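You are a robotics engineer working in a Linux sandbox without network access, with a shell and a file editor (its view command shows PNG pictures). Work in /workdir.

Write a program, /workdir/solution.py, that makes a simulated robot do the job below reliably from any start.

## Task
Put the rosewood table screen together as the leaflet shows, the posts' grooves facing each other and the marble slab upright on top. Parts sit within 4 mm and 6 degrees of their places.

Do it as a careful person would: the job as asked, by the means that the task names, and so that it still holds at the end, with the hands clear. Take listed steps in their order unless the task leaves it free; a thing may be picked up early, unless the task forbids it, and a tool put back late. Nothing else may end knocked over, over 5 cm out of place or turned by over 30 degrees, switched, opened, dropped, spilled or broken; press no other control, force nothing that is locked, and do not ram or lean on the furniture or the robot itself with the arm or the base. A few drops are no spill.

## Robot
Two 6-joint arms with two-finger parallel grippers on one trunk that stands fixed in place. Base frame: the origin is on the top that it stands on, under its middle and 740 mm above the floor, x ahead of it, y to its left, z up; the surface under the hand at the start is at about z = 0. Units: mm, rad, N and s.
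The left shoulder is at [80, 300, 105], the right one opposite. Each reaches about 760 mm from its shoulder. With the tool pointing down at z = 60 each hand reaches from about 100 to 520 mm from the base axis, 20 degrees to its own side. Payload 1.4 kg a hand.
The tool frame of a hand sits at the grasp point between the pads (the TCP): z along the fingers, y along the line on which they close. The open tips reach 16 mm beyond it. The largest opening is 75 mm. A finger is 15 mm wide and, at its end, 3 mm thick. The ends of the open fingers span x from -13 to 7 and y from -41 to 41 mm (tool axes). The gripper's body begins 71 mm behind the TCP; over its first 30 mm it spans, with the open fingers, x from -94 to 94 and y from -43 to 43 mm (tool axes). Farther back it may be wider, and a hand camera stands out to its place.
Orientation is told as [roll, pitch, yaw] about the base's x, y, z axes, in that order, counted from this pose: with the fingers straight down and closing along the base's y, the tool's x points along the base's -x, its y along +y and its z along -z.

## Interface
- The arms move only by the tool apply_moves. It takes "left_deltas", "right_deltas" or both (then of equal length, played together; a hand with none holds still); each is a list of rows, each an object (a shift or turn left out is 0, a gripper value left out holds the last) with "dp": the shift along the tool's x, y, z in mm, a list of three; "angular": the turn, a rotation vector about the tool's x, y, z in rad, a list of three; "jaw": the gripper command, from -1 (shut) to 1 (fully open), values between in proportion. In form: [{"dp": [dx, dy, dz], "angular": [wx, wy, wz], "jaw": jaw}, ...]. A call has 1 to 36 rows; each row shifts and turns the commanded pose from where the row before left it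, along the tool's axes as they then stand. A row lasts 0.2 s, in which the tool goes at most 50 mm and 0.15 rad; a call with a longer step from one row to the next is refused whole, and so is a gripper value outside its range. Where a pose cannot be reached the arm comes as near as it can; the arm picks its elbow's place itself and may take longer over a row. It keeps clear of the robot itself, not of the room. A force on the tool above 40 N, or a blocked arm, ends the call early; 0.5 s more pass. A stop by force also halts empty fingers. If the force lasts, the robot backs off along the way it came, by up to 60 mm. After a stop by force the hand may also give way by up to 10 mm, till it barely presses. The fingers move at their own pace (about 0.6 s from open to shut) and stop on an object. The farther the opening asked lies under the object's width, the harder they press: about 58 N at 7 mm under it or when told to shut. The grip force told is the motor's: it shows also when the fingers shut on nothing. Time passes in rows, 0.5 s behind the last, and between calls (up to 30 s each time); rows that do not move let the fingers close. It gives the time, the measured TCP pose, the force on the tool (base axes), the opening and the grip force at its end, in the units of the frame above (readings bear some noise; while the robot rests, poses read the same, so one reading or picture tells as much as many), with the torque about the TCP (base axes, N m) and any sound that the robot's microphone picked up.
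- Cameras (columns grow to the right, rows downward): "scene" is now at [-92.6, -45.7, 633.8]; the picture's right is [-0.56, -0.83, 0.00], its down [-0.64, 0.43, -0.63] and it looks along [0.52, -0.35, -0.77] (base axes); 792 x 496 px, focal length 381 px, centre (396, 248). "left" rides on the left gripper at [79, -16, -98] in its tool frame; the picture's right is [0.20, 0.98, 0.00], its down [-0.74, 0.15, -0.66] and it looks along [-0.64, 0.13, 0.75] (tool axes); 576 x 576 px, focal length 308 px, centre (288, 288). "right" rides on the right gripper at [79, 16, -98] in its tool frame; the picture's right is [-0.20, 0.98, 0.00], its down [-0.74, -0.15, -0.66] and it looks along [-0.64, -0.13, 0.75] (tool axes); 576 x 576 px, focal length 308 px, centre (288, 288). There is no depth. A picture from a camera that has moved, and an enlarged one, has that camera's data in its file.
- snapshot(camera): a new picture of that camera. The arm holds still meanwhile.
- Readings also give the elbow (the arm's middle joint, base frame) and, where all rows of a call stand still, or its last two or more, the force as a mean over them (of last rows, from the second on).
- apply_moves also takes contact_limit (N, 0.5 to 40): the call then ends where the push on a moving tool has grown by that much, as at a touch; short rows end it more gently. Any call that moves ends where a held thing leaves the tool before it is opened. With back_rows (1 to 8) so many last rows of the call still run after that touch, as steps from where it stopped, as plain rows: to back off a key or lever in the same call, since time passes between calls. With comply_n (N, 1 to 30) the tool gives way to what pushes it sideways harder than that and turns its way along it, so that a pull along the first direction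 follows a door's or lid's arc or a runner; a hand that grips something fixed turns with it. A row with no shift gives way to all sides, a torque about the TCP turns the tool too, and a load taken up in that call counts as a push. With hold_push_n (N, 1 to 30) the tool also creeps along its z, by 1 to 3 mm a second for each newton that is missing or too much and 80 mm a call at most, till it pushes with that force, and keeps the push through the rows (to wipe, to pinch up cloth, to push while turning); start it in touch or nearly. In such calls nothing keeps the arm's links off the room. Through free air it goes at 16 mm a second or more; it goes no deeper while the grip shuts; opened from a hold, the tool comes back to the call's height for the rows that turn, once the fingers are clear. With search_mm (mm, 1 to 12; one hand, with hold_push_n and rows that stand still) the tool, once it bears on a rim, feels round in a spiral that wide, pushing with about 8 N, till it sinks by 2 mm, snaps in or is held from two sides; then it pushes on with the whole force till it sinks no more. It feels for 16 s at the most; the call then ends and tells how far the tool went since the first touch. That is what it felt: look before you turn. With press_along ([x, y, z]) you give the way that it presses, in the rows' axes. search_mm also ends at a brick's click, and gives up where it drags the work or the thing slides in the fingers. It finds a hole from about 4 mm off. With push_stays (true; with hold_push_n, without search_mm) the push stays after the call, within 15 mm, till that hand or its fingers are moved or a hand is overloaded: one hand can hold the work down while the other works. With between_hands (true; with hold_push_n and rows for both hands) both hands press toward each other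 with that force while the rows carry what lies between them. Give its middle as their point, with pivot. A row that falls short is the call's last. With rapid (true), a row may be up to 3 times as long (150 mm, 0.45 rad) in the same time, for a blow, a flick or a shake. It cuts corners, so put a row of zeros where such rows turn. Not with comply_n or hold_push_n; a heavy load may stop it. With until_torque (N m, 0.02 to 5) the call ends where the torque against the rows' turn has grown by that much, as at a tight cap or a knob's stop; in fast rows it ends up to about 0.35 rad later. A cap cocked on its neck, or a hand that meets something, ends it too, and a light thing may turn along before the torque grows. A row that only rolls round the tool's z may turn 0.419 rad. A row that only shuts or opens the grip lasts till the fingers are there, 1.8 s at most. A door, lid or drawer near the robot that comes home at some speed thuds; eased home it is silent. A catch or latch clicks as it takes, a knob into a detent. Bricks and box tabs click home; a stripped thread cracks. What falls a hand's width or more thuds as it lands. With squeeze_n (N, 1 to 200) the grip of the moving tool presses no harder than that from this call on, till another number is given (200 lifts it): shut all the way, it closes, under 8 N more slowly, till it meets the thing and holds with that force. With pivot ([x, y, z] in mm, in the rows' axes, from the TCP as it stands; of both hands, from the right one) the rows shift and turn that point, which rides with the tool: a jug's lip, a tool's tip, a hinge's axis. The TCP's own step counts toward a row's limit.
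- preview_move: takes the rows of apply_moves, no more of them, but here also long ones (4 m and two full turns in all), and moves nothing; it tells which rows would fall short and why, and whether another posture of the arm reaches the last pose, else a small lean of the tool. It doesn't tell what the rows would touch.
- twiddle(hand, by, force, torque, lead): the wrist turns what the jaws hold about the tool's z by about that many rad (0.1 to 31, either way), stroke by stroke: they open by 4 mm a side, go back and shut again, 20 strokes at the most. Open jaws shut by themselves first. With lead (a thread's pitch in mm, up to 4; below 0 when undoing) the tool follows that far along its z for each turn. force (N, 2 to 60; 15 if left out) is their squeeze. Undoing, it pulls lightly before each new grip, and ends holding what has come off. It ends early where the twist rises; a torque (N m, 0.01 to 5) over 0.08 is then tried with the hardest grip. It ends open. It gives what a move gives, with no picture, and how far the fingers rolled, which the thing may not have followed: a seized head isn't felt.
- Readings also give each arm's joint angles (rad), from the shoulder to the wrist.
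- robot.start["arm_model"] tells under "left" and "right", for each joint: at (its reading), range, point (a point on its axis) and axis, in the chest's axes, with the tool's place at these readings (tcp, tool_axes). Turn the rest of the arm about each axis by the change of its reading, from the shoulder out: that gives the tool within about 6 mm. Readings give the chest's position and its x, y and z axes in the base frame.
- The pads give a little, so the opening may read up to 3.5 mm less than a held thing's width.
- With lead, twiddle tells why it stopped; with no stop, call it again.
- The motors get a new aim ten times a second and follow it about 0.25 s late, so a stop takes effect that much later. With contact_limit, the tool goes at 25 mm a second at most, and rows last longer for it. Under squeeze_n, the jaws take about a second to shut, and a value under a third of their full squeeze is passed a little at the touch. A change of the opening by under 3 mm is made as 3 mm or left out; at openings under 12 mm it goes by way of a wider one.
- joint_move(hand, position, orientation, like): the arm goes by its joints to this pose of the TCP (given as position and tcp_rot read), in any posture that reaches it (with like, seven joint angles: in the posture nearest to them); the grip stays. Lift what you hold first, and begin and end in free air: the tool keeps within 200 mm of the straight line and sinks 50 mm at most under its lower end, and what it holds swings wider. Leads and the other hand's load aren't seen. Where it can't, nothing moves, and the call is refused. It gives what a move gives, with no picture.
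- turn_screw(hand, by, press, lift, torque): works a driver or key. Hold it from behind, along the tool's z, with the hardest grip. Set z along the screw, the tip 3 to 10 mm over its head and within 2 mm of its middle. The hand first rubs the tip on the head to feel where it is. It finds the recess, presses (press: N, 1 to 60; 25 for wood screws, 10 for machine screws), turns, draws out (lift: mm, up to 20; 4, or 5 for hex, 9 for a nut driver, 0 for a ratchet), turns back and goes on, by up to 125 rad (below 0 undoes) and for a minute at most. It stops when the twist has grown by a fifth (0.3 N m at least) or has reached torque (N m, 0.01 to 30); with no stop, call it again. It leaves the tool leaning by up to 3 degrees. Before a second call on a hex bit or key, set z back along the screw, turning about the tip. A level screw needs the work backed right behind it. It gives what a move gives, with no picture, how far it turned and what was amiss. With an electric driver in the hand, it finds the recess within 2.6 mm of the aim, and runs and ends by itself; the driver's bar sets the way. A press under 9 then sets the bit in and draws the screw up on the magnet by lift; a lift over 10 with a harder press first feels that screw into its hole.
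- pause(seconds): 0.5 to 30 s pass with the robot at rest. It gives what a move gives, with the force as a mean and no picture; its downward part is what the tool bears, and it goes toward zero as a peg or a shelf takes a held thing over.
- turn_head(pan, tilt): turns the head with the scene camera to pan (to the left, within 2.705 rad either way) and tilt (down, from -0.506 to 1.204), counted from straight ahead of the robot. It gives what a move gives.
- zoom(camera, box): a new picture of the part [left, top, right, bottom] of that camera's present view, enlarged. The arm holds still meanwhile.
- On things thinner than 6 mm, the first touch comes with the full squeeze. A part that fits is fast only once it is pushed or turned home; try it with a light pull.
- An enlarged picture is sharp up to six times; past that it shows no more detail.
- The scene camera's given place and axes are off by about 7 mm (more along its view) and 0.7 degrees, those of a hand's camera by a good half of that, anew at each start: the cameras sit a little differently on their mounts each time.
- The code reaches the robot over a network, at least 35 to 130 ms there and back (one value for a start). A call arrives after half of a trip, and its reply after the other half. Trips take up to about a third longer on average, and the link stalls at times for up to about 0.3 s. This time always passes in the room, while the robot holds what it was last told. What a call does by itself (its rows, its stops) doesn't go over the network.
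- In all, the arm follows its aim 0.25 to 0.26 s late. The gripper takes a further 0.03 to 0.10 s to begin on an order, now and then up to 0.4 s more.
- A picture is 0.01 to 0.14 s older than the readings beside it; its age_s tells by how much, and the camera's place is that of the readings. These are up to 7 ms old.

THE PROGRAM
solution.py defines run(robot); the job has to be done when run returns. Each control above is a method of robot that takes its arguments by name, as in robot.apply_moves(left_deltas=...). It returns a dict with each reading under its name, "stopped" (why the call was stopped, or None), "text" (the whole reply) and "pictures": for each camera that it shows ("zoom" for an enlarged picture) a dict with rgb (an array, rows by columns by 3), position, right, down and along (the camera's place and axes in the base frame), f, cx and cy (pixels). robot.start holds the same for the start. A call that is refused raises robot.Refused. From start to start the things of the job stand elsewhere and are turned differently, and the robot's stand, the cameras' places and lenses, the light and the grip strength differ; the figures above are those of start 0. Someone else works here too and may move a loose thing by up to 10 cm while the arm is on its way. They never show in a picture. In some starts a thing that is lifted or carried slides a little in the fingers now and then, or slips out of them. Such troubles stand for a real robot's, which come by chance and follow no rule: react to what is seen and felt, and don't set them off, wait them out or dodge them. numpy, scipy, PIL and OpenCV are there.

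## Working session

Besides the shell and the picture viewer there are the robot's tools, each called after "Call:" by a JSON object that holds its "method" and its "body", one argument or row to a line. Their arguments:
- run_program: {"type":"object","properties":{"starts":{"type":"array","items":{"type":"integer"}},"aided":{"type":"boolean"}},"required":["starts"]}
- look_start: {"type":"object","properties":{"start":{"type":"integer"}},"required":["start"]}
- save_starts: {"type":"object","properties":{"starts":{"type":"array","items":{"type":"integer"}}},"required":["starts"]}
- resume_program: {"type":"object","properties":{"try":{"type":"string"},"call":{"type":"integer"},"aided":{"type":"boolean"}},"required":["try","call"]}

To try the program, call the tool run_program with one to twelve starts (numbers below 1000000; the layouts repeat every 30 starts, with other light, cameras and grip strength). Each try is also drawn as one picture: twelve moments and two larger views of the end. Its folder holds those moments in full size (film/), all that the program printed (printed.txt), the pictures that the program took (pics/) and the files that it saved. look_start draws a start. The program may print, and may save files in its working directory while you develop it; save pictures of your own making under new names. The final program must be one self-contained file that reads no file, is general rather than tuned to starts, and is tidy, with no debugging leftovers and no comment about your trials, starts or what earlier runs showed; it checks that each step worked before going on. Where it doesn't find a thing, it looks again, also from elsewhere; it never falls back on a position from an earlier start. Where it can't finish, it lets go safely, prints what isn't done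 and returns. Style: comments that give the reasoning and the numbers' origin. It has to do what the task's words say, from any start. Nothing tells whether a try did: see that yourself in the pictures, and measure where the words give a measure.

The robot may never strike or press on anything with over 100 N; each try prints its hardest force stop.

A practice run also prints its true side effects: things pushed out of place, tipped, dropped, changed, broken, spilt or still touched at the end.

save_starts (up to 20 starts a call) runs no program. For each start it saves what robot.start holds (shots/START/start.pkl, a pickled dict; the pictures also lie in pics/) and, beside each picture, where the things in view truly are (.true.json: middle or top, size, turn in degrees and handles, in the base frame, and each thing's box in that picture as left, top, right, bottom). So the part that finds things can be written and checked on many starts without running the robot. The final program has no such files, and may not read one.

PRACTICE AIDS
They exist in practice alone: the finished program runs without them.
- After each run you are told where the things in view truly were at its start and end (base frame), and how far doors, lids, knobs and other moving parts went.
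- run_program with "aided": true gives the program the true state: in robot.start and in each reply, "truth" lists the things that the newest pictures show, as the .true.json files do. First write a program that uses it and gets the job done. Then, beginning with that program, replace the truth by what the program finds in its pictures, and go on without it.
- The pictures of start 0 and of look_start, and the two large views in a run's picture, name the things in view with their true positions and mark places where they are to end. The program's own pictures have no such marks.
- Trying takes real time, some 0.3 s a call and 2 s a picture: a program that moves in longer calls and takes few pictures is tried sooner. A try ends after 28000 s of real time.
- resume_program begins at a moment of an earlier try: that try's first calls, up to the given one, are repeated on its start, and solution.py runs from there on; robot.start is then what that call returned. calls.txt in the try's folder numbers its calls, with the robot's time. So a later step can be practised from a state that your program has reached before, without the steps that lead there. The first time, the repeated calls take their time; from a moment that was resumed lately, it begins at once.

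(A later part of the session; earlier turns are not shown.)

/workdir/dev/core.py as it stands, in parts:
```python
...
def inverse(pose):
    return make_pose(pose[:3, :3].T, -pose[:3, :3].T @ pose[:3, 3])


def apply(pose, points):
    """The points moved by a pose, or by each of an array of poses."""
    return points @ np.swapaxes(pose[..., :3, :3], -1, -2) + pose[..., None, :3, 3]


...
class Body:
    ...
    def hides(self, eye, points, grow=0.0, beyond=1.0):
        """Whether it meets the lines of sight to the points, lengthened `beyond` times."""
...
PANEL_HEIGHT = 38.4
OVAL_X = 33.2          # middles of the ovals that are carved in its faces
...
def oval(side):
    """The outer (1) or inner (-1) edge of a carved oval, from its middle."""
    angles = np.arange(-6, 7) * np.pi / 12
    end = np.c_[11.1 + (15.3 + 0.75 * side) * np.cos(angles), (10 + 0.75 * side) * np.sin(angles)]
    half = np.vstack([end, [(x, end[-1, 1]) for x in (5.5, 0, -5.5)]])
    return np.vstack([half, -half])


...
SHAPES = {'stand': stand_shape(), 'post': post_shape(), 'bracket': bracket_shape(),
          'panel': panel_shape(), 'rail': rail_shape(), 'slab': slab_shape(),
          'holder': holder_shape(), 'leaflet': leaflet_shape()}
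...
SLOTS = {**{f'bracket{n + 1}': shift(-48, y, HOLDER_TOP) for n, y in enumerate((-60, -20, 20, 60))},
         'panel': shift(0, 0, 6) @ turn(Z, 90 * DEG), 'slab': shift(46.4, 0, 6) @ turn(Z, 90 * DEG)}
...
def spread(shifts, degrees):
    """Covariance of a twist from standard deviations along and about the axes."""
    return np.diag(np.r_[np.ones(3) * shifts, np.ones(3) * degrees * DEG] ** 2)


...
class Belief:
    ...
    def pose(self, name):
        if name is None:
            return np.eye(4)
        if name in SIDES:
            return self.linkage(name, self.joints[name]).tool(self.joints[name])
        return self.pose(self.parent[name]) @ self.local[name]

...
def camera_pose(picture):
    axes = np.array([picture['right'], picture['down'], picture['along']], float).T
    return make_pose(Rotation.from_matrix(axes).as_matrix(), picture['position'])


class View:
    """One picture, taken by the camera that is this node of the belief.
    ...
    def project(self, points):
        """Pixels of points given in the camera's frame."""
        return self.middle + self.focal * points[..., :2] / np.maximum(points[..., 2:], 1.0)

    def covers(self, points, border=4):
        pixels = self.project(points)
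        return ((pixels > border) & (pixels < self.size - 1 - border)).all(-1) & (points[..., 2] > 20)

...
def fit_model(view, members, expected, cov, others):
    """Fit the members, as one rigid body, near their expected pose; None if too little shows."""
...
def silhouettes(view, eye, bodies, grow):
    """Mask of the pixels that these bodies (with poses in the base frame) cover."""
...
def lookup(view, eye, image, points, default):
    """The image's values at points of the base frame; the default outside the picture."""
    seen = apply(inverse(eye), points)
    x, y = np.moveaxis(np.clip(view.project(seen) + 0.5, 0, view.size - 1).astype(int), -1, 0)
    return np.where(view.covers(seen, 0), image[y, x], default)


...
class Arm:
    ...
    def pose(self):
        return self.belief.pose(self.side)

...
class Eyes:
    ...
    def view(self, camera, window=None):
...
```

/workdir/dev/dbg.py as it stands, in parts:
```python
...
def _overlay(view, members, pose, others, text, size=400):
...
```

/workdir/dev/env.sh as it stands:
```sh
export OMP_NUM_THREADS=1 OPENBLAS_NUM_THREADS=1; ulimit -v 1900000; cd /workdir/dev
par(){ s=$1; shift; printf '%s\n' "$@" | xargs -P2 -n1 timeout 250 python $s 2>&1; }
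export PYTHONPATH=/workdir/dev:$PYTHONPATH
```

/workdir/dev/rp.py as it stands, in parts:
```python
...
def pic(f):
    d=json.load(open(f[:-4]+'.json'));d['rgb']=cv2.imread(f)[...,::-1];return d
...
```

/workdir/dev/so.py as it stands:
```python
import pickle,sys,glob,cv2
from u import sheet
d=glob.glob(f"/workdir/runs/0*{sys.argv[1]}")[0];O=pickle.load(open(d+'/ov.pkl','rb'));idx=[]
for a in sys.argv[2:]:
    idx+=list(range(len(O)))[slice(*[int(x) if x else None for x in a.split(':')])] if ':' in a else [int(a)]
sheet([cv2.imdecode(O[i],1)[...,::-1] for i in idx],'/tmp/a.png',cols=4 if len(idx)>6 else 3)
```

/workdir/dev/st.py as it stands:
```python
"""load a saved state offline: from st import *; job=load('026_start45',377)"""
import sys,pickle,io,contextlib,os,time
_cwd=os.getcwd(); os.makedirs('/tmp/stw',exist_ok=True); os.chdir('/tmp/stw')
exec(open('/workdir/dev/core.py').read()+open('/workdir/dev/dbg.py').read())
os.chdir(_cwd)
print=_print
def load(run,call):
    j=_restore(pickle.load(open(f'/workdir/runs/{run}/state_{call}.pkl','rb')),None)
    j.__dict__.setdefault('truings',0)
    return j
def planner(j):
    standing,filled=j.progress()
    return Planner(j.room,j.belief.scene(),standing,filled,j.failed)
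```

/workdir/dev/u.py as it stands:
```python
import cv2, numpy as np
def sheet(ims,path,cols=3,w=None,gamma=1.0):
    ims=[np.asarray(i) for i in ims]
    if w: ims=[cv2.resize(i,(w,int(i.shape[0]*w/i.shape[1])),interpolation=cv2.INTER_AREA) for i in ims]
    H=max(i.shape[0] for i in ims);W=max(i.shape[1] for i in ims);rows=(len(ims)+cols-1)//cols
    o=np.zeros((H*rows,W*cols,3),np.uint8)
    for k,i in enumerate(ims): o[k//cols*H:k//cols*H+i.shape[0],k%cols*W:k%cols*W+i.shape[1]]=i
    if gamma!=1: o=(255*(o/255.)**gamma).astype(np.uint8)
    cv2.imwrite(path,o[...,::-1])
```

```bash
cd /workdir/dev; . ./env.sh; cat lg; cat dbg.py; ./lg 72_start195 540 700 | cut -c1-200 | head -150; ls ../runs/072_start195 | head -50
```

```text
#!/bin/bash
# lg RUN_START FROM TO [extra grep -v]
f=$(ls -d /workdir/runs/0*$1/log.txt | head -1)
grep -v -E "swing|\]   at |ways|learn miss${4:+|$4}" $f | awk -F'[][]' -v a=$2 -v b=$3 '$2+0>=a && $2+0<=b' | cut -c1-160 | sed -E 's/ +/ /g; s/\[ /[/g'

# ======================= development appendix =======================
import pickle as _pk, time as _tm, traceback as _tb, base64 as _b64, zlib as _zl, sys as _sys
np.set_printoptions(precision=1, suppress=True, linewidth=220)
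_LOG = open('log.txt', 'w'); _S = dict(calls=0, n=0, t0=_tm.time(), truth=None, t=0, pics=0)
OPT = dict(overlay=True, maxsteps=99)
def L(*a): print(f"[{_S['calls']}]", *a, file=_LOG, flush=True)
_print = print
def P(*a): _print(*a, flush=True); L('##', *a)
def print(*a, **k): _print(*a, **k) if k else P(f"c{_S['calls']}", *a)
def tw(T): return untwist(T) * [1, 1, 1, 1 / DEG, 1 / DEG, 1 / DEG]
class _Robot:
    def __init__(s, r): s.r = r; s.start = r.start; s.Refused = r.Refused
    def __getattr__(s, n):
        f = getattr(s.r, n)
        def g(**k):
            _S['calls'] += 1; r = f(**k); _S['t'] = r.get('t', _S['t'])
            if n in ('zoom', 'snapshot'): _S['pics'] += 1
            if r.get('truth'): _S['truth'] = r['truth']
            if 'short by' in r.get('text', ''): P('SHORT', _S['calls'], [l[:200] for l in r['text'].split('\n') if 'short by' in l][:1])
            if r.get('stopped'): L('## STOP', n, r['stopped'])
            _S['last'] = r if 'right_ft_force' in r else _S.get('last')
            for key in r:
                if 'sound' in key and r[key]: P('SOUND', r[key])
            return r
        return g
def _overlay(view, members, pose, others, text, size=400):
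    edges, _ = visible_edges(view, members, pose, others)
    px = view.project(apply(pose, edges.points)); im = (255 * (view.rgb / 255) ** 0.7).astype(np.uint8)
    if len(px): lo = px.min(0) - 25; hi = px.max(0) + 25; c = (lo + hi) / 2; h = max(hi - lo) / 2
    else: c = view.size / 2; h = max(view.size) / 2
    s = size / (2 * h); M = np.array([[s, 0, size / 2 - s * c[0]], [0, s, size / 2 - s * c[1]]])
    im = cv2.warpAffine(im, M, (size, size), flags=cv2.INTER_CUBIC)
    for p, w in zip(px, edges.weights):
        q = M @ [*p, 1]; cv2.circle(im, (int(round(q[0])), int(round(q[1]))), 0, (0, 255, 0) if w == 1 else (0, 255, 255), 1)
    cv2.putText(im, text, (3, 12), 0, 0.42, (255, 255, 0), 1)
    return im
_OV = []
def _wrap(cls, name):
    def deco(f):
        o = getattr(cls, name); setattr(cls, name, lambda s, *a, **k: f(o, s, *a, **k))
    return deco
@_wrap(Eyes, 'fit')
def _(o, s, view, name, *a, **k):
    f = o(s, view, name, *a, **k); _S.setdefault('fits', []).append((name, f, s.belief.relative(view.camera, name)[0], s.model(view, name))); return f
def _report(view, res, taken=None):
    fits = _S.pop('fits', []); good = [x for x in fits if x[1]]
    if not good: return
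    name, f, exp, (mem, oth) = max(good, key=lambda x: x[1].support if res == 'id' or str(res).startswith('risen') else 2 * (x[1] is taken) + (x is fits[0]))
    txt = f"{len(_OV)} c{_S['calls']} {view.camera[0]} {name} {res}{'-MOVED' if taken else ''} " + '/'.join(f'{x[1].support:.2f}' for x in good) + f' sh{f.shown:.2f}'
    L('  fit', txt, 'f', round(view.focal), tw(inverse(exp) @ f.pose))
    _OV.append(cv2.imencode('.jpg', _overlay(view, mem, f.pose, oth, txt)[..., ::-1], [1, 90])[1])
@_wrap(Eyes, 'recognise')
def _(o, s, view, name, *a, **k):
    _S.pop('fits', None); _S['taken'] = None; r = o(s, view, name, *a, **k); _report(view, r, _S['taken']); return r
_outdoes = outdoes
def outdoes(view, a, b):
    r = _outdoes(view, a, b)
    if r: _S['taken'] = a
    return r
_slide_of = slide_of
def slide_of(*a):
    r = _slide_of(*a)
    if r: L('## slab slid', r)
    return r
@_wrap(Job, 'progress')
def _(o, s):
    r = o(s)
    if s.belief.parent.get('slab') == 'stand' and _S.get('prog') != _S['calls']:
        _S['prog'] = _S['calls']; L('## offsets', *[f"{n}{(s.belief.local[n] @ [*shape_of(n).centre, 1] - SEATS[k] @ [*shape_of(n).centre, 1])[:3]}" for k, n in r[0].items() if kind_of(n) in ('post', 'slab')])
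    return r
@_wrap(Eyes, 'credit')
def _(o, s, view, name, fit):
    r = o(s, view, name, fit); L(f'    credit {name} support {fit.support:.2f} match {_S["match"]:.2f} size {fit.edges.weights.sum():.0f} -> {r:.0f}'); return r
_colour_match = colour_match
def colour_match(*a):
    _S['match'] = _colour_match(*a); return _S['match']
@_wrap(Eyes, 'view')
def _(o, s, *a, **k):
    _S['view'] = o(s, *a, **k); return _S['view']
@_wrap(Eyes, 'identify')
def _(o, s, *a, **k):
    _S.pop('fits', None); r = o(s, *a, **k); _report(_S['view'], 'id'); return r
_OBS = []
@_wrap(Belief, 'observe')
def _(o, s, observer, name, measured, information):
    if observer: _OBS.append(dict(call=_S['calls'], observer=observer, name=name, measured=measured, information=information, parent=s.parent[name], local=s.local[name], cam=s.local[observer],
                     head=s.local.get('head'), joints=dict(s.joints), lag=dict(s.lag), load=dict(s.load)))
    return o(s, observer, name, measured, information)
@_wrap(Arm, 'learn')
def _(o, s, goal, *a):
    L('    learn miss', s.miss(goal), 'lead', s.lead * 1000); return o(s, goal, *a)
@_wrap(Job, 'rub')
def _(o, s, arm, hand, point, hop, radius):
    m = arm.miss(hand, point); r = o(s, arm, hand, point, hop, radius); L('## rub', np.abs(radius).max().round(1), m, '->', arm.miss(hand, point)); _S['seq'][-1] += '*'; return r
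@_wrap(Arm, 'line')
def _(o, s, goals, *a, **k):
    r = o(s, goals, *a, **k); g = np.reshape(goals, (-1, 4, 4))[-1]
    if len(a) > 1 and a[1] == TOUCH:
        m = s.miss(g, a[2]); L('## enter', m); _S['seq'][-1] += '^' if m[2] < -2.8 else '.'
    L('   line to', g[:3, 3], 'miss', s.miss(g), 'F', np.array(_S['last'][s.side + '_ft_force']), 'w', round(s.opening(), 1)); return r
@_wrap(Arm, 'settle')
def _(o, s, goal, back, tol, point=(0, 0, 0)):
    r = o(s, goal, back, tol, point); L('   settled', s.miss(goal, point), 'rot', tw(inverse(s.pose()) @ goal)[3:], 'F', np.array(_S['last'][s.side + '_ft_force'])); return r
@_wrap(Arm, 'swing')
def _(o, s, q):
    r = o(s, q); q = q[-1]; L('   swing', s.side, q.round(2).tolist(), 'err mrad', (q - s.joints()) * 1000); return r
@_wrap(Arm, 'set_opening')
def _(o, s, w):
    r = o(s, w); L('   jaw', w, '->', s.opening()); return r
def _desc(m):
    h = m.goal @ m.grasp.pose
    return f"{m.name}:{m.side[0]} -> {m.seat or (m.goal[:2, 3].round().tolist(), round(np.degrees(np.arctan2(m.goal[1, 0], m.goal[0, 0]))))} tilt {np.degrees(np.arccos(min(1,-h[2, 2]))):.0f} drop {m.drop}"
@_wrap(Planner, 'next_move')
def _(o, s, *a, **k):
    t = _tm.time(); m = o(s, *a, **k)
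    L(f"## c{_S['calls']} {_tm.time() - _S['t0']:.0f}s plan({_tm.time() - t:.0f}s)", m and _desc(m)); m and L('ways', m.ways); _S.setdefault('seq', []).append(m and m.name[0] + m.name[-1] + m.side[0] + ('' if m.seat else '>')); return m
@_wrap(Job, 'take_stock')
def _(o, s):
    if s.troubles > OPT.get('maxtroubles', 4): raise SystemError('max troubles')
    L('## take stock'); return o(s)
@_wrap(Job, 'way_down')
def _(o, s, name, spot):
    r = o(s, name, spot)
    if spot.parent == 'stand' and kind_of(name) in BARS: L('   tops', *[(s.belief.local[p] @ [4, 0, 125, 1])[:2] for p in s.posts()])
    return r
@_wrap(Eyes, 'notches')
def _(o, s, cam, name):
    _S.pop('fits', None); r = o(s, cam, name); _report(_S['view'], 'id'); P('notches', cam, name, r.round(2).tolist()); return r
@_wrap(Eyes, 'has_risen')
def _(o, s, cam, name):
    _S.pop('fits', None); r = o(s, cam, name); _report(_S['view'], f'risen{r}'); return r
@_wrap(Job, 'step')
def _(o, s):
    _S['n'] += 1
    if _S['n'] > OPT['maxsteps'] or s.troubles > OPT.get('maxtroubles', 4): raise SystemError('max steps')
    _save(s, f"state_{_S['calls']}.pkl")
    for n, T in s.belief.scene().items(): L('  at', n, (T @ [*shape_of(n).centre, 1])[:3], 'rel', tw(s.belief.local[n]))
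    return o(s)
class _Pk(_pk.Pickler):
    def persistent_id(s, o):
        if isinstance(o, _Robot): return 'robot'
        if isinstance(o, np.ndarray) and o.ndim == 3 and o.size > 300000: return 'img'
        if isinstance(o, type) and o.__name__ in globals() and globals()[o.__name__] is o and o.__module__ == Job.__module__: return 'cls' + o.__name__
def _dump(o):
    if isinstance(o, _Robot): return ('@robot',)
    if isinstance(o, Belief) and _S.get('inb'): return ('@belief',)
    if type(o).__name__ in ('Job', 'Belief', 'Arm', 'Eyes', 'View', 'Room'):
        return ('@obj', type(o).__name__, {k: [] if k == 'failed' else _dump(v) for k, v in vars(o).items() if k not in ('rgb', 'channels', 'robot', 'belief', 'arms', 'nominal')})
    if isinstance(o, dict): return {k: _dump(v) if k != 'failed' else [] for k, v in o.items()}
    return o
def _load(o):
    if isinstance(o, tuple) and o and isinstance(o[0], str) and o[0] == '@obj':
        x = object.__new__(globals()[o[1]]); x.__dict__.update({k: _load(v) for k, v in o[2].items()}); return x
    if isinstance(o, dict): return {k: _load(v) for k, v in o.items()}
    return o
def _save(job, path):
    try: _pk.dump(dict(job=_dump(job), belief=_dump(job.belief), arms=_dump(job.arms), calls=_S['calls']), open(path, 'wb'))
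    except Exception as e: P('save failed', repr(e))
def _restore(d, robot, job=None):
    d = _load(d); j = d['job']
    if job is not None: job.__dict__.update(vars(j)); j = job
    j.belief = d['belief']; j.arms = d['arms']; _S['calls'] = d['calls']
    for x in (j.eyes, *j.arms.values()): x.robot = robot; x.belief = j.belief
    j.eyes.__dict__.setdefault('mirages', np.zeros((0, 3))); j.eyes.__dict__.setdefault('unproven', set(OPT.get('unproven', ()))); j.eyes.arms = j.arms; j.robot = robot; j.room.belief = j.belief
    for k, a in j.arms.items():
        a.nominal = NOMINAL[k]
        if not hasattr(a, 'goal'): a.goal = a.nominal.joints(a.aim); a.heading = np.zeros(6); a.lead = np.zeros(6)
        if np.isscalar(j.belief.load[k]): j.belief.load[k] = NO_LOAD
    return j
STATE = None
_run = run
def run(robot):
    R = _Robot(robot)
    globals().update({k: v for k, v in OPT.items() if k.isupper()})
    if STATE:
        d = _pk.loads(_zl.decompress(_b64.b64decode(STATE)))
        Job.__init__ = lambda s, r: _restore(d, r, s) and None
        Job.wake = lambda s: None
        if not OPT.get('stock'):
            _w, _t = Job.withdraw, Job.take_stock
            def _once(s): Job.withdraw, Job.take_stock = _w, _t
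            Job.withdraw = lambda s: None; Job.take_stock = _once
    try: _run(R)
    except Exception as e: P('EXC', repr(e)); L(_tb.format_exc()); isinstance(e, (Trouble, SystemError)) or print(''.join(_tb.format_tb(e.__traceback__)[-2:])[-400:])
    _pk.dump(_OV, open('ov.pkl', 'wb')); _pk.dump(_OBS, open('obs.pkl', 'wb'))
    P(*_S.get('seq', [])); P(f"end calls {_S['calls']} pics {_S['pics']} real {_tm.time() - _S['t0']:.0f}s sim {_S['t']:.0f}s")
[540] fit 213 c540 s bracket3 True 0.62/0.69/0.71 sh0.25 f 1142 [0. 0.2 0.4 0. -0. -0. ]
[540] fit 214 c540 s stand True 0.42/0.44 sh0.73 f 1142 [-0.4 0. 0. 0. 0. -0.1]
[541] fit 215 c541 r stand True 0.62/0.63 sh0.40 f 362 [0.5 -0.2 -0.2 0. -0. 0.1]
[542] line to [398.6 -303. 85.3] miss [-0.8 0.5 -1.9] F [0.2 0.7 1. ] w 7.1
[543] line to [398.6 -303. 85.3] miss [-0.2 -0.6 -0.3] F [0. 0. 0.2] w 7.1
[543] settled [-0.3 -0.7 -0.3] rot [-0.1 0.1 0.2] F [0. 0. 0.2]
[544] line to [398.6 -303. 71.8] miss [1. -0.6 0.5] F [1.2 -0.3 0.9] w 7.1
[545] line to [398.6 -303. 60.8] miss [0.4 -0.2 -3. ] F [2.1 1. 4.9] w 7.1
[546] line to [398.2 -302.9 63.8] miss [0.6 -0.5 0. ] F [2.8 -0.2 -0.7] w 7.1
[547] jaw 20 -> 20.4
[548] line to [403.8 -293.3 80.4] miss [1.3 -0.7 1.2] F [-2. -1. -0.7] w 20.4
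[549] line to [416. -272.1 117. ] miss [1.6 -1.5 1.9] F [-6.4 -0.6 -1.4] w 20.4
[550] fit 216 c550 r stand True 0.58/0.57 sh0.27 f 364 [-0.8 0.8 -0.1 0.1 0. 0.1]
[550] ## c550 1472s plan(0s) panel:r -> panel tilt 30 drop 24
[551] jaw 20 -> 20.4
[555] fit 217 c555 r holder True 0.74/0.74 sh0.47 f 308 [0.8 0.1 -0.3 0.1 0. -0.3]
[555] fit 218 c555 r panel True 0.59/0.59/0.60 sh0.64 f 308 [-0.5 0. -0.1 0.1 0.4 -0. ]
[556] line to [165.4 47.1 65.8] miss [1.3 0.4 -0.4] F [0.4 0.1 0.2] w 20.4
[557] fit 219 c557 r holder True 0.65/0.65 sh0.53 f 308 [0.6 0.8 -0.1 0.1 0.1 0. ]
[557] fit 220 c557 r panel True 0.58/0.58/0.59 sh0.85 f 308 [-0. -0.1 0. -0.1 0. -0. ]
[558] line to [165.7 47.6 55.8] miss [0.9 -0.5 0.4] F [0.1 0.9 2.3] w 20.4
[558] settled [0.9 -0.5 0.4] rot [0. -0.3 -0.2] F [0.1 0.9 2.3]
[559] line to [165.7 47.6 43.8] miss [1.3 0.5 -0.2] F [-0.3 0.2 1. ] w 20.4
[560] jaw 0.0 -> 7.1
[561] ## STOP apply_moves stopped in row 11 (right hand): the held thing left the tool; the commanded pose is now the measured one
[561] ## c561 Trouble: the right arm was stopped in row 11 (right hand): the held thing left the tool; the commanded pose is now the measured one.
[562] jaw 12.0 -> 11.9
[563] line to [145.3 55.8 97.9] miss [-0.2 0.5 1.2] F [0. 0.3 -2. ] w 11.9
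[566] ## take stock
[567] fit 221 c567 s holder True 0.61/0.62 sh0.68 f 1226 [0.8 0.3 0. 0. -0. 0.1]
[568] fit 222 c568 s stand True 0.46/0.47 sh0.78 f 1143 [0. -0.1 0.1 0. -0. -0.1]
[569] fit 223 c569 s rail True 0.76/0.75 sh1.00 f 1870 [0. 0.2 -0.1 -0. 0. 0.1]
[576] credit panel support 0.72 match 1.00 size 239 -> 0
[576] fit 224 c576 s panel id 0.72 sh0.78 f 1870 [1.3 -1.1 -4.3 0.7 0. 0. ]
[577] credit panel support 0.14 match 1.00 size 116 -> 0
[577] fit 225 c577 s panel id 0.14 sh0.55 f 1859 [-0.3 -3.7 36.6 1.4 -0.1 -0.6]
[579] credit panel support 0.11 match 0.30 size 267 -> 0
[579] fit 226 c579 s panel id 0.11 sh1.00 f 1798 [1.3 -3.6 -2.7 8.8 -0.4 0.7]
[580] credit panel support 0.10 match 0.39 size 366 -> 0
[580] fit 227 c580 s panel id 0.10 sh1.00 f 1859 [0.6 0.8 -0.7 -0.1 0.3 0.7]
[581] credit panel support 0.11 match 0.09 size 302 -> 0
[581] fit 228 c581 s panel id 0.11 sh1.00 f 1825 [-8.5 -10.1 3. 0.7 -0.1 8. ]
[582] credit panel support 0.14 match 0.34 size 352 -> 0
[582] fit 229 c582 s panel id 0.14 sh1.00 f 1852 [1.8 4.3 0.7 3.2 1. 1.6]
[583] credit panel support 0.13 match 0.28 size 368 -> 0
[583] fit 230 c583 s panel id 0.13 sh1.00 f 1870 [-2.2 -4. 3. -3.2 1.6 -0.3]
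[584] credit panel support 0.12 match 0.33 size 365 -> 0
[584] fit 231 c584 s panel id 0.12 sh1.00 f 1870 [-1.8 -1.4 0.4 2.7 -2.6 -0.3]
[588] fit 232 c588 r holder True 0.83/0.84 sh0.70 f 308 [-0.5 0.1 -0.6 -0. -0.1 0. ]
[588] fit 233 c588 r stand None 0.35/0.38 sh0.10 f 308 [0.1 -0.5 -0. 0. -0. 0.1]
[589] credit panel support 0.61 match 0.92 size 216 -> 0
[589] fit 234 c589 r panel id 0.61 sh0.79 f 955 [0.1 0.5 1. -0.1 0.9 -0.2]
[592] credit panel support 0.19 match 0.23 size 221 -> 0
[592] fit 235 c592 r panel id 0.19 sh1.00 f 1544 [0.4 10.2 -0.1 -0.6 4.7 9.2]
[593] credit panel support 0.12 match -0.20 size 175 -> 0
[593] fit 236 c593 r panel id 0.12 sh0.49 f 1225 [-1. 24.5 5.6 -2.6 1. -0.1]
[594] credit panel support 0.15 match 0.64 size 266 -> 0
[594] fit 237 c594 r panel id 0.15 sh0.98 f 1444 [6.2 -3.1 0.4 -3. -0.9 -7.4]
[599] fit 238 c599 l holder True 0.77/0.78 sh0.64 f 308 [0.1 -0.5 -0.3 -0. 0. 0.1]
[599] fit 239 c599 l stand True 0.60/0.60 sh0.68 f 308 [-0.1 -0.8 0.1 0. 0. -0. ]
[599] fit 240 c599 l rail True 0.90/0.90 sh1.00 f 308 [0.7 -0. -0. -0. 0. 0.1]
[600] credit panel support 0.72 match 0.94 size 246 -> 0
[600] fit 241 c600 l panel id 0.72 sh0.77 f 866 [1.3 -0.2 -1.3 -0. -0.6 0.1]
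[601] fit 242 c601 l panel id 0.36 sh0.44 f 1531 [0.4 0.3 -32.5 -0.2 0.1 0.2]
[603] credit panel support 0.12 match 0.30 size 312 -> 0
[603] fit 243 c603 l panel id 0.12 sh0.93 f 1038 [8.8 -1.7 -8.9 0. -3.3 1.3]
[604] credit panel support 0.15 match 0.11 size 297 -> 0
[604] fit 244 c604 l panel id 0.15 sh1.00 f 1117 [-10.5 -6. 1.1 -3.9 7.8 -3.6]
[609] fit 245 c609 r holder True 0.83/0.83 sh0.52 f 308 [0.3 -0. -0.1 0. 0. -0.1]
[609] fit 246 c609 r rail True 0.95/0.95 sh0.68 f 308 [0.2 0.3 0.1 0. -0. 0. ]
[610] credit panel support 0.65 match 0.95 size 164 -> 0
[610] fit 247 c610 r panel id 0.65 sh0.58 f 1176 [0.1 0.7 0.5 -0.1 0.7 -0.4]
[617] fit 248 c617 r stand True 0.67/0.67 sh0.67 f 308 [-0.2 -0.1 -0. -0. 0.1 -0.1]
[617] fit 249 c617 r rail True 0.89/0.89 sh0.61 f 308 [-0.5 -0. 0.1 0. 0. -0.1]
[619] fit 250 c619 r panel id 0.24 sh0.63 f 540 [-0. -0.2 -29.9 0.1 0. -0.1]
[621] credit panel support 0.41 match 0.33 size 236 -> 0
[621] fit 251 c621 r panel id 0.41 sh0.94 f 1176 [-23.1 -1.7 4.1 -0.6 -4.3 1.2]
[622] credit panel support 0.32 match 0.55 size 252 -> 0
[622] fit 252 c622 r panel id 0.32 sh0.72 f 981 [2.8 -0.4 -4.9 1.7 1.4 1.2]
[623] credit panel support 0.42 match 0.42 size 336 -> 0
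[623] fit 253 c623 r panel id 0.42 sh1.00 f 1161 [0.2 0.6 3.8 1.3 1.5 0.4]
[630] credit panel support 0.30 match 0.46 size 350 -> 0
[630] fit 254 c630 r panel id 0.30 sh1.00 f 987 [1.6 -4.6 1.5 -1. -0.5 0.7]
[631] credit panel support 0.29 match 0.48 size 364 -> 0
[631] fit 255 c631 r panel id 0.29 sh1.00 f 976 [-0.6 -3.6 2.5 -1.1 -0.6 0.8]
[632] credit panel support 0.32 match 0.47 size 357 -> 0
[632] fit 256 c632 r panel id 0.32 sh1.00 f 1103 [-2.1 4.1 -0.3 5.7 -0.2 5.5]
[635] fit 257 c635 r holder True 0.96/0.96 sh0.20 f 308 [-0.5 -0.9 -1.8 -0.2 0. -0. ]
[635] fit 258 c635 r stand True 0.65/0.65 sh0.71 f 308 [-0.7 1. -0.1 -0. 0. 0.2]
[635] fit 259 c635 r rail True 0.88/0.88 sh0.98 f 308 [-0.8 -0. -0.1 -0. -0. -0. ]
[637] fit 260 c637 r panel id 0.27 sh0.69 f 699 [0. -0.1 -32.1 0.1 0. -0. ]
[644] ## c644 Trouble: not found: panel.
[646] ## take stock
[647] fit 261 c647 s holder True 0.62/0.61 sh0.65 f 1218 [-0.1 0.2 -0. 0. 0. -0. ]
[648] fit 262 c648 s stand True 0.51/0.51 sh0.78 f 1178 [-0. -0.4 0.2 0.1 -0. -0. ]
[649] fit 263 c649 s rail True 0.78/0.77 sh1.00 f 1859 [0.3 -0.1 -0. 0. 0. 0.1]
[656] credit panel support 0.71 match 1.00 size 239 -> 0
[656] fit 264 c656 s panel id 0.71 sh0.78 f 1859 [1.2 -1. -3.8 0.6 0.4 -0.2]
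[657] credit panel support 0.14 match 1.00 size 110 -> 0
[657] fit 265 c657 s panel id 0.14 sh0.51 f 1859 [-0.3 -3.4 32.6 1.3 -0.1 -0.6]
[659] credit panel support 0.11 match 0.26 size 341 -> 0
[659] fit 266 c659 s panel id 0.11 sh1.00 f 1798 [0.1 -0.3 -0.9 0.9 0.2 -0. ]
[660] credit panel support 0.08 match 0.39 size 366 -> 0
[660] fit 267 c660 s panel id 0.08 sh1.00 f 1870 [-0.3 1.4 -0.2 0.5 0.1 1.9]
[661] credit panel support 0.09 match 0.11 size 260 -> 0
[661] fit 268 c661 s panel id 0.09 sh1.00 f 1792 [-0.1 0.6 0.7 0.2 -0.8 0.4]
[662] credit panel support 0.15 match 0.27 size 349 -> 0
[662] fit 269 c662 s panel id 0.15 sh1.00 f 1859 [2.4 2.8 -2.5 -2.1 -0.1 -2.9]
[663] credit panel support 0.14 match 0.19 size 360 -> 0
[663] fit 270 c663 s panel id 0.14 sh1.00 f 1852 [-5. -10. 4.3 -3.5 5.2 2.4]
[664] credit panel support 0.12 match 0.12 size 220 -> 0
[664] fit 271 c664 s panel id 0.12 sh1.00 f 1798 [-2.9 -19.6 -11.7 0.8 0.2 1.5]
[668] fit 272 c668 r holder True 0.77/0.77 sh0.67 f 308 [0.8 0.1 -0.2 0. -0.1 -0.2]
[668] fit 273 c668 r stand True 0.43/0.41 sh0.13 f 308 [0.3 -0.3 0. 0.1 -0. 0. ]
[668] fit 274 c668 r rail True 0.81/0.85 sh0.12 f 308 [0.3 0.1 0. 0. -0. -0.1]
[669] credit panel support 0.70 match 0.94 size 219 -> 0
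[669] fit 275 c669 r panel id 0.70 sh0.69 f 992 [-0. 0.5 0.5 0.1 -0.4 0.2]
[672] credit panel support 0.17 match 0.35 size 338 -> 0
[672] fit 276 c672 r panel id 0.17 sh1.00 f 1208 [16.7 -9.7 -2. 1. 2.7 5.2]
[673] credit panel support 0.13 match 0.53 size 265 -> 0
[673] fit 277 c673 r panel id 0.13 sh1.00 f 1432 [11.2 1.8 -0.2 -1.2 0.7 -2.4]
[674] credit panel support 0.20 match 0.17 size 164 -> 0
[674] fit 278 c674 r panel id 0.20 sh0.76 f 1131 [-5.4 -3.8 -12.1 0. 0.6 1. ]
[677] fit 279 c677 r holder True 0.86/0.86 sh0.71 f 308 [1.1 -0.8 -1. -0.1 0.1 -0.3]
[677] fit 280 c677 r rail True 0.85/0.79 sh0.30 f 308 [0.8 0.3 0.1 0. -0. -0. ]
[678] credit panel support 0.59 match 0.97 size 188 -> 0
[678] fit 281 c678 r panel id 0.59 sh0.77 f 1184 [-0. 0.1 0.8 -0.6 0.6 0. ]
[681] credit panel support 0.10 match 0.07 size 226 -> 0
[681] fit 282 c681 r panel id 0.10 sh0.77 f 1544 [1.7 -24.1 3.2 4.9 0. 0.4]
[682] credit panel support 0.18 match 0.56 size 260 -> 0
[682] fit 283 c682 r panel id 0.18 sh0.86 f 1531 [1.2 -2.8 -1.1 -3.1 -0.5 -3.7]
[686] fit 284 c686 r holder True 0.80/0.81 sh0.46 f 308 [0. -0.5 -0.3 0. 0.1 -0.1]
[686] fit 285 c686 r stand True 0.63/0.63 sh0.05 f 308 [0.1 0.7 -0.1 -0. 0. -0.1]
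[686] fit 286 c686 r rail True 0.87/0.86 sh0.94 f 308 [0.2 -0.2 -0.2 -0. 0. -0.2]
[687] credit panel support 0.71 match 0.91 size 156 -> 0
[687] fit 287 c687 r panel id 0.71 sh0.61 f 888 [-0.1 0.4 0.4 0.8 0.2 0.1]
[690] credit panel support 0.23 match 0.60 size 302 -> 0
[690] fit 288 c690 r panel id 0.23 sh1.00 f 1544 [3.7 -1.6 1.2 -2.8 -4.4 -6.4]
[691] credit panel support 0.14 match 0.43 size 290 -> 0
[691] fit 289 c691 r panel id 0.14 sh1.00 f 1544 [-3.7 -2.4 -4. -1.2 1.8 13.9]
[692] credit panel support 0.08 match 0.07 size 132 -> 0
[692] fit 290 c692 r panel id 0.08 sh0.50 f 1544 [-12.6 12.3 -10. -0.3 -0.7 -1.1]
[698] fit 291 c698 r stand True 0.62/0.62 sh0.71 f 308 [-0.7 0.5 -0.1 -0. -0.1 0.3]
[698] fit 292 c698 r rail True 0.91/0.91 sh0.83 f 308 [-1. -0.1 0.1 0. 0. 0.1]
[700] fit 293 c700 r panel id 0.43 sh0.69 f 675 [-0. -0.3 -22.3 0.1 0. -0.1]
calls.txt
film
film.png
log.txt
obs.pkl
ov.pkl
pics
printed.txt
solution.py
state_1033.pkl
state_105.pkl
state_152.pkl
state_186.pkl
state_221.pkl
state_256.pkl
state_280.pkl
state_310.pkl
state_348.pkl
state_382.pkl
state_418.pkl
state_451.pkl
state_482.pkl
state_514.pkl
state_550.pkl
state_61.pkl
state_81.pkl
state_927.pkl
state_984.pkl
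```

```bash
cd /workdir/dev; . ./env.sh; python so.py 72_start195 224 234 241 247 275 281; grep -h "credit panel" ../runs/0[5-7]*/log.txt | awk '{print $5, $7, $9, $11}' | awk '$1>0.4' | sort -n | head -80
```

```text
0.41 0.33 236 0
0.42 0.42 336 0
0.44 0.10 328 0
0.44 0.11 340 0
0.45 0.12 324 0
0.45 0.39 340 0
0.45 0.64 347 0
0.46 0.79 318 0
0.47 0.55 240 0
0.47 0.74 294 0
0.47 1.00 195 0
0.48 1.00 114 0
0.50 0.42 184 0
0.50 1.00 194 0
0.52 0.90 250 0
0.53 1.00 192 0
0.58 0.93 174 0
0.59 0.91 226 254
0.59 0.97 188 0
0.60 0.88 290 272
0.61 0.92 216 0
0.61 1.00 188 0
0.63 1.00 226 0
0.65 0.95 164 0
0.66 0.92 349 319
0.66 0.93 180 256
0.66 0.98 318 319
0.66 1.00 210 282
0.67 1.00 202 0
0.68 0.97 357 342
0.68 1.00 200 0
0.68 1.00 281 315
0.69 0.94 358 339
0.69 0.95 358 340
0.69 0.95 358 341
0.69 0.95 358 342
0.69 0.96 358 343
0.69 0.96 358 343
0.70 0.94 219 0
0.70 1.00 239 0
0.71 0.91 156 0
0.71 0.97 240 0
0.71 1.00 239 0
0.71 1.00 239 0
0.72 0.94 246 0
0.72 1.00 239 0
0.72 1.00 239 0
0.74 0.94 248 0
```

View /tmp/a.png

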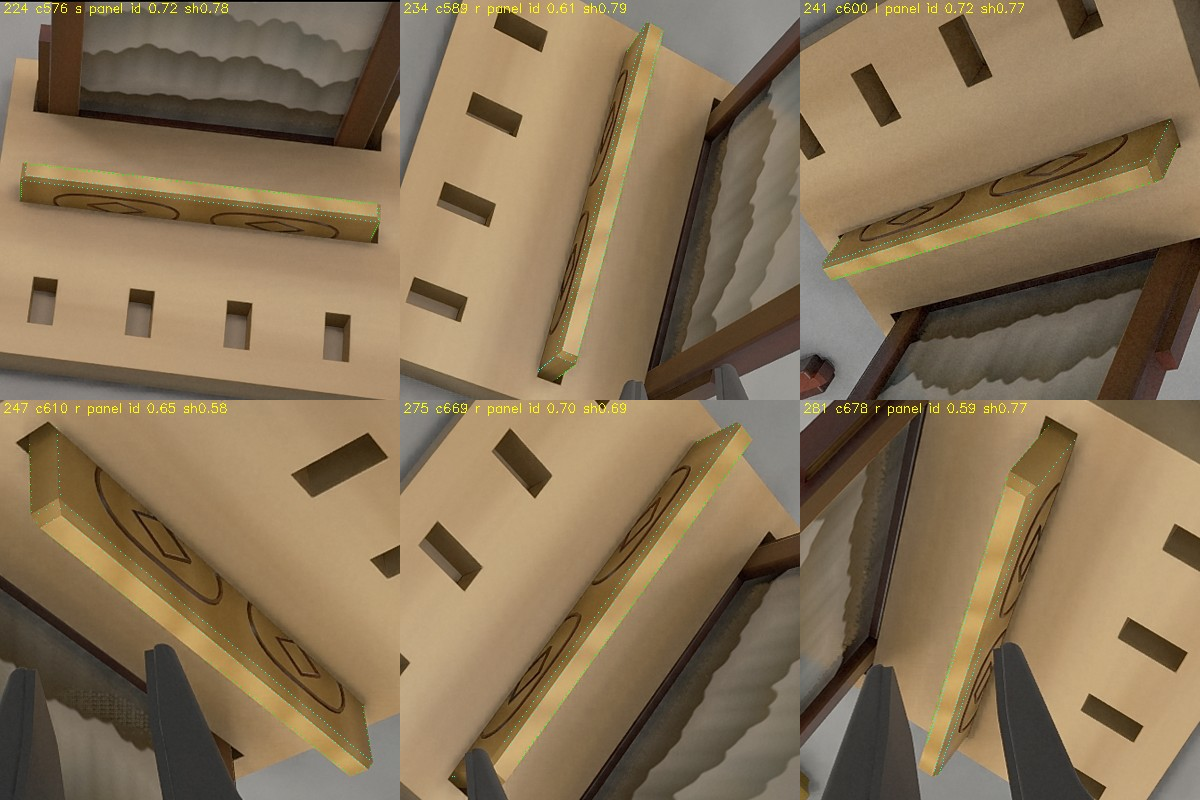

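```bash
cd /workdir/dev; . ./env.sh; grep -A1 -H "credit panel" ../runs/0[4-7]*/log.txt | grep -v '^--' | awk '/credit panel/{s=$5;m=$7;l=$0;getline; if (s>0.45 && m>0.6) print l "  ||  " $0}' | sed -E 's#\.\./runs/##g; s#/log.txt##g; s/ +/ /g' | cut -c1-170; ls ../runs/072_start195/pics | sed -n '1,5p;300,305p'; cat rp.py | head -40
```

```text
047_start117:[682] credit panel support 0.47 match 1.00 size 120 -> 224 || 047_start117-[682] fit 297 c682 l panel id 0.47 sh0.49 f 834 [ 0. -0.3 0.6 7.1 0.1 0.2]
051_start152:[498] credit panel support 0.69 match 0.96 size 358 -> 343 || 051_start152-[498] fit 13 c498 s panel id 0.69 sh1.00 f 1710 [-3.1 -4.2 -0.5 0.7 -1.8 -0.3]
051_start152:[511] credit panel support 0.69 match 0.95 size 358 -> 341 || 051_start152:[511] credit panel support 0.35 match 0.74 size 357 -> 0
051_start152:[524] credit panel support 0.69 match 0.96 size 358 -> 343 || 051_start152:[524] credit panel support 0.36 match 0.74 size 349 -> 0
051_start152:[537] credit panel support 0.69 match 0.95 size 358 -> 342 || 051_start152:[537] credit panel support 0.36 match 0.75 size 357 -> 0
051_start152:[550] credit panel support 0.69 match 0.94 size 358 -> 339 || 051_start152:[550] credit panel support 0.36 match 0.75 size 358 -> 0
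051_start152:[563] credit panel support 0.69 match 0.95 size 358 -> 340 || 051_start152:[563] credit panel support 0.35 match 0.74 size 348 -> 0
051_start152:[768] credit panel support 0.66 match 0.98 size 318 -> 319 || 051_start152:[768] credit panel support 0.32 match 0.91 size 328 -> 0
052_start152:[479] credit panel support 0.53 match 1.00 size 192 -> 0 || 052_start152-[479] fit 3 c479 s panel id 0.53 sh0.79 f 1686 [ -2.2 -0.4 -5.8 -10.8 -0. 0.2]
052_start152:[484] credit panel support 0.66 match 1.00 size 210 -> 282 || 052_start152:[484] credit panel support 0.31 match 1.00 size 202 -> 0
053_start150:[466] credit panel support 0.68 match 1.00 size 281 -> 315 || 053_start150:[466] credit panel support 0.47 match 1.00 size 195 -> 0
053_start151:[452] credit panel support 0.59 match 0.91 size 226 -> 254 || 053_start151:[452] credit panel support 0.52 match 0.90 size 250 -> 0
053_start154:[481] credit panel support 0.61 match 1.00 size 188 -> 0 || 053_start154-[481] fit 199 c481 s panel id 0.61 sh0.80 f 1817 [ 2. 0.9 -3.6 -15.6 2.1 -1. ]
053_start154:[484] credit panel support 0.66 match 0.92 size 349 -> 319 || 053_start154:[484] credit panel support 0.35 match 0.76 size 272 -> 0
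053_start155:[392] credit panel support 0.68 match 1.00 size 200 -> 0 || 053_start155-[392] fit 178 c392 s panel id 0.68 sh0.77 f 1797 [ -0.6 1. -4.4 -17.1 -1.2 0.7]
053_start155:[395] credit panel support 0.60 match 0.88 size 290 -> 272 || 053_start155:[395] credit panel support 0.46 match 0.79 size 318 -> 0
053_start156:[463] credit panel support 0.67 match 1.00 size 202 -> 0 || 053_start156-[463] fit 191 c463 s panel id 0.67 sh0.77 f 1522 [ 0.1 1.4 -3.3 -16.8 -0.3 0.2]
053_start156:[466] credit panel support 0.68 match 0.97 size 357 -> 342 || 053_start156:[466] credit panel support 0.38 match 0.73 size 358 -> 0
072_start195:[576] credit panel support 0.72 match 1.00 size 239 -> 0 || 072_start195-[576] fit 224 c576 s panel id 0.72 sh0.78 f 1870 [ 1.3 -1.1 -4.3 0.7 0. 0. ]
072_start195:[589] credit panel support 0.61 match 0.92 size 216 -> 0 || 072_start195-[589] fit 234 c589 r panel id 0.61 sh0.79 f 955 [ 0.1 0.5 1. -0.1 0.9 -0.2]
072_start195:[600] credit panel support 0.72 match 0.94 size 246 -> 0 || 072_start195-[600] fit 241 c600 l panel id 0.72 sh0.77 f 866 [ 1.3 -0.2 -1.3 -0. -0.6 0.1]
072_start195:[610] credit panel support 0.65 match 0.95 size 164 -> 0 || 072_start195-[610] fit 247 c610 r panel id 0.65 sh0.58 f 1176 [ 0.1 0.7 0.5 -0.1 0.7 -0.4]
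072_start195:[656] credit panel support 0.71 match 1.00 size 239 -> 0 || 072_start195-[656] fit 264 c656 s panel id 0.71 sh0.78 f 1859 [ 1.2 -1. -3.8 0.6 0.4 -0.2]
072_start195:[669] credit panel support 0.70 match 0.94 size 219 -> 0 || 072_start195-[669] fit 275 c669 r panel id 0.70 sh0.69 f 992 [-0. 0.5 0.5 0.1 -0.4 0.2]
072_start195:[678] credit panel support 0.59 match 0.97 size 188 -> 0 || 072_start195-[678] fit 281 c678 r panel id 0.59 sh0.77 f 1184 [-0. 0.1 0.8 -0.6 0.6 0. ]
072_start195:[687] credit panel support 0.71 match 0.91 size 156 -> 0 || 072_start195-[687] fit 287 c687 r panel id 0.71 sh0.61 f 888 [-0.1 0.4 0.4 0.8 0.2 0.1]
072_start195:[746] credit panel support 0.71 match 1.00 size 239 -> 0 || 072_start195-[746] fit 312 c746 s panel id 0.71 sh0.78 f 1859 [ 1.1 -1.1 -3.6 0.2 0.7 -0.3]
072_start195:[758] credit panel support 0.50 match 1.00 size 194 -> 0 || 072_start195-[758] fit 322 c758 r panel id 0.50 sh1.00 f 826 [ 0.4 0.1 0.6 -0.4 -1. -0.1]
072_start195:[767] credit panel support 0.63 match 1.00 size 226 -> 0 || 072_start195-[767] fit 328 c767 r panel id 0.63 sh1.00 f 826 [-0.1 0.1 1.2 0.5 1.7 0. ]
072_start195:[825] credit panel support 0.70 match 1.00 size 239 -> 0 || 072_start195-[825] fit 355 c825 s panel id 0.70 sh0.78 f 1870 [ 1.2 -1.2 -3.8 0.5 0.7 -0.4]
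072_start195:[838] credit panel support 0.74 match 0.94 size 248 -> 0 || 072_start195-[838] fit 365 c838 r panel id 0.74 sh0.79 f 911 [ 0.5 0.8 0.5 0.4 1.2 -0.5]
072_start195:[847] credit panel support 0.71 match 0.97 size 240 -> 0 || 072_start195-[847] fit 370 c847 r panel id 0.71 sh0.79 f 675 [ 0.8 1.3 0.2 1.2 1.5 -0.6]
072_start195:[855] credit panel support 0.58 match 0.93 size 174 -> 0 || 072_start195-[855] fit 373 c855 r panel id 0.58 sh0.68 f 1015 [-0.2 -1.3 1.1 -2.4 0.9 0. ]
072_start195:[887] credit panel support 0.48 match 1.00 size 114 -> 0 || 072_start195-[887] fit 388 c887 l panel id 0.48 sh0.53 f 935 [ 0.5 0.3 1. -1.2 2.6 0.3]
072_start195:[900] credit panel support 0.47 match 0.74 size 294 -> 0 || 072_start195-[900] fit 395 c900 r panel id 0.47 sh0.75 f 815 [ 2.7 -1. 3.1 -1.9 0.6 -2.3]
072_start195:[912] credit panel support 0.72 match 1.00 size 239 -> 0 || 072_start195-[912] fit 399 c912 s panel id 0.72 sh0.78 f 1859 [ 1.4 -1.2 -4.4 0.9 0.1 -0. ]
072_start195:[925] credit panel support 0.66 match 0.93 size 180 -> 256 || 072_start195-[925] fit 409 c925 r panel id 0.66 sh0.56 f 925 [ 0.8 0.8 0.4 0.2 0.8 -0.5]
000_left.json
000_left.png
000_right.json
000_right.png
000_scene.json
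309_left.png
314_zoom.json
314_zoom.png
316_zoom.json
316_zoom.png
323_zoom.json
import json,cv2,glob,pickle,numpy as np
def pic(f):
    d=json.load(open(f[:-4]+'.json'));d['rgb']=cv2.imread(f)[...,::-1];return d
def rundir(n): return glob.glob(f'/workdir/runs/{int(n):03d}_*')[0]
```

```bash
cd /workdir/dev; . ./env.sh; cat > cv1.py <<'EOF'
from st import *
from rp import pic
import glob,re
from u import sheet
def carving_score(view, pose, others):
    eye = inverse(pose)[:3, 3]
    lines = apply(pose, np.array([np.vstack([np.insert(oval(side) + [x, PANEL_HEIGHT / 2], Y, 4.1 * np.sign(eye[Y]), axis=1)
                                             for x in (-OVAL_X, OVAL_X)]) for side in (-5, -2, -1, 0, 1, 2, 5)]))
    bright = np.where(silhouettes(view, np.eye(4), others, 0), np.nan, view.channels[..., 0])
    shown = view.covers(lines).all(0)
    for body, at in others:
        shown &= ~body.hides(inverse(at)[:3, 3], apply(inverse(at), lines[3]))
    bright = lookup(view, np.eye(4), view.channels[..., 0], lines, 0)[:, shown]
    ratio = bright[1:-1].min(0) / bright[[0, -1]].min(0)
    return ratio, view.project(lines[3][shown])
cases=[('052_start152',479,0),('053_start154',481,0),('053_start155',392,0),('053_start156',463,0)]+[('072_start195',c,1) for c in (576,589,600,610,669,678,687,758,767,838,847,855,887)]
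ims=[]
for run,c,true in cases:
    sts=sorted(int(re.findall(r'state_(\d+)',f)[0]) for f in glob.glob(f'/workdir/runs/{run}/state_*.pkl'))
    s=max([x for x in sts if x<c] or sts[:1])
    j=load(run,s); b=j.belief; e=j.eyes
    fs=glob.glob(f'/workdir/runs/{run}/pics/{c:03d}_*.png')
    if not fs: print(run,c,'no pic'); continue
    p=pic(fs[0]); v=View('x camera',p,np.array([1,1,1.]))
    exp=inverse(camera_pose(p))@b.pose('holder')
    mem=[(SHAPES['holder'],np.eye(4))]
    h=fit_model(v,mem,exp,spread(8,2),[])
    if h is None or h.support<0.25: hp=exp
    else: hp=h.pose
    oth=[(SHAPES['holder'],hp,1.0),(SHAPES['slab'],hp@SLOTS['slab'],1.0)]
    f=fit_model(v,[(SHAPES['panel'],np.eye(4))],hp@SLOTS['panel'],spread([3,3,5],np.array([10,4,3])),oth)
    r,px=carving_score(v,f.pose,[o[:2] for o in oth])
    print(run,c,true,'holder',h and round(h.support,2),'support',round(f.support,2),'n',len(r),'dark<.85',(r<0.85).sum(),'<.9',(r<.9).sum(),'med',np.median(r).round(2) if len(r) else None)
    im=_overlay(v,[(SHAPES['panel'],np.eye(4))],f.pose,oth,f'{run} {c} {true}')
    ims.append(im)
sheet(ims[:8],'/tmp/a.png',cols=4)
EOF
python cv1.py
```

```text
052_start152 479 no pic
053_start154 481 0 holder 0.64 support 0.66 n 32 dark<.85 10 <.9 11 med 1.02Traceback (most recent call last):
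  File "/workdir/dev/cv1.py", line 34, in <module>
    im=_overlay(v,[(SHAPES['panel'],np.eye(4))],f.pose,oth,f'{run} {c} {true}')
       ^^^^^^^^
NameError: name '_overlay' is not defined
```

```bash
cd /workdir/dev; . ./env.sh; sed -i 's/^from st import \*/from st import *\nfrom st import _overlay/' cv1.py; python cv1.py
```

```text
052_start152 479 no pic
053_start154 481 0 holder 0.64 support 0.66 n 32 dark<.85 10 <.9 11 med 1.02
053_start155 392 no pic
053_start156 463 0 holder 0.76 support 0.66 n 32 dark<.85 24 <.9 29 med 0.73
072_start195 576 no pic
072_start195 589 no pic
072_start195 600 no picTraceback (most recent call last):
  File "/workdir/dev/cv1.py", line 33, in <module>
    r,px=carving_score(v,f.pose,[o[:2] for o in oth])
                         ^^^^^^
AttributeError: 'NoneType' object has no attribute 'pose'
```

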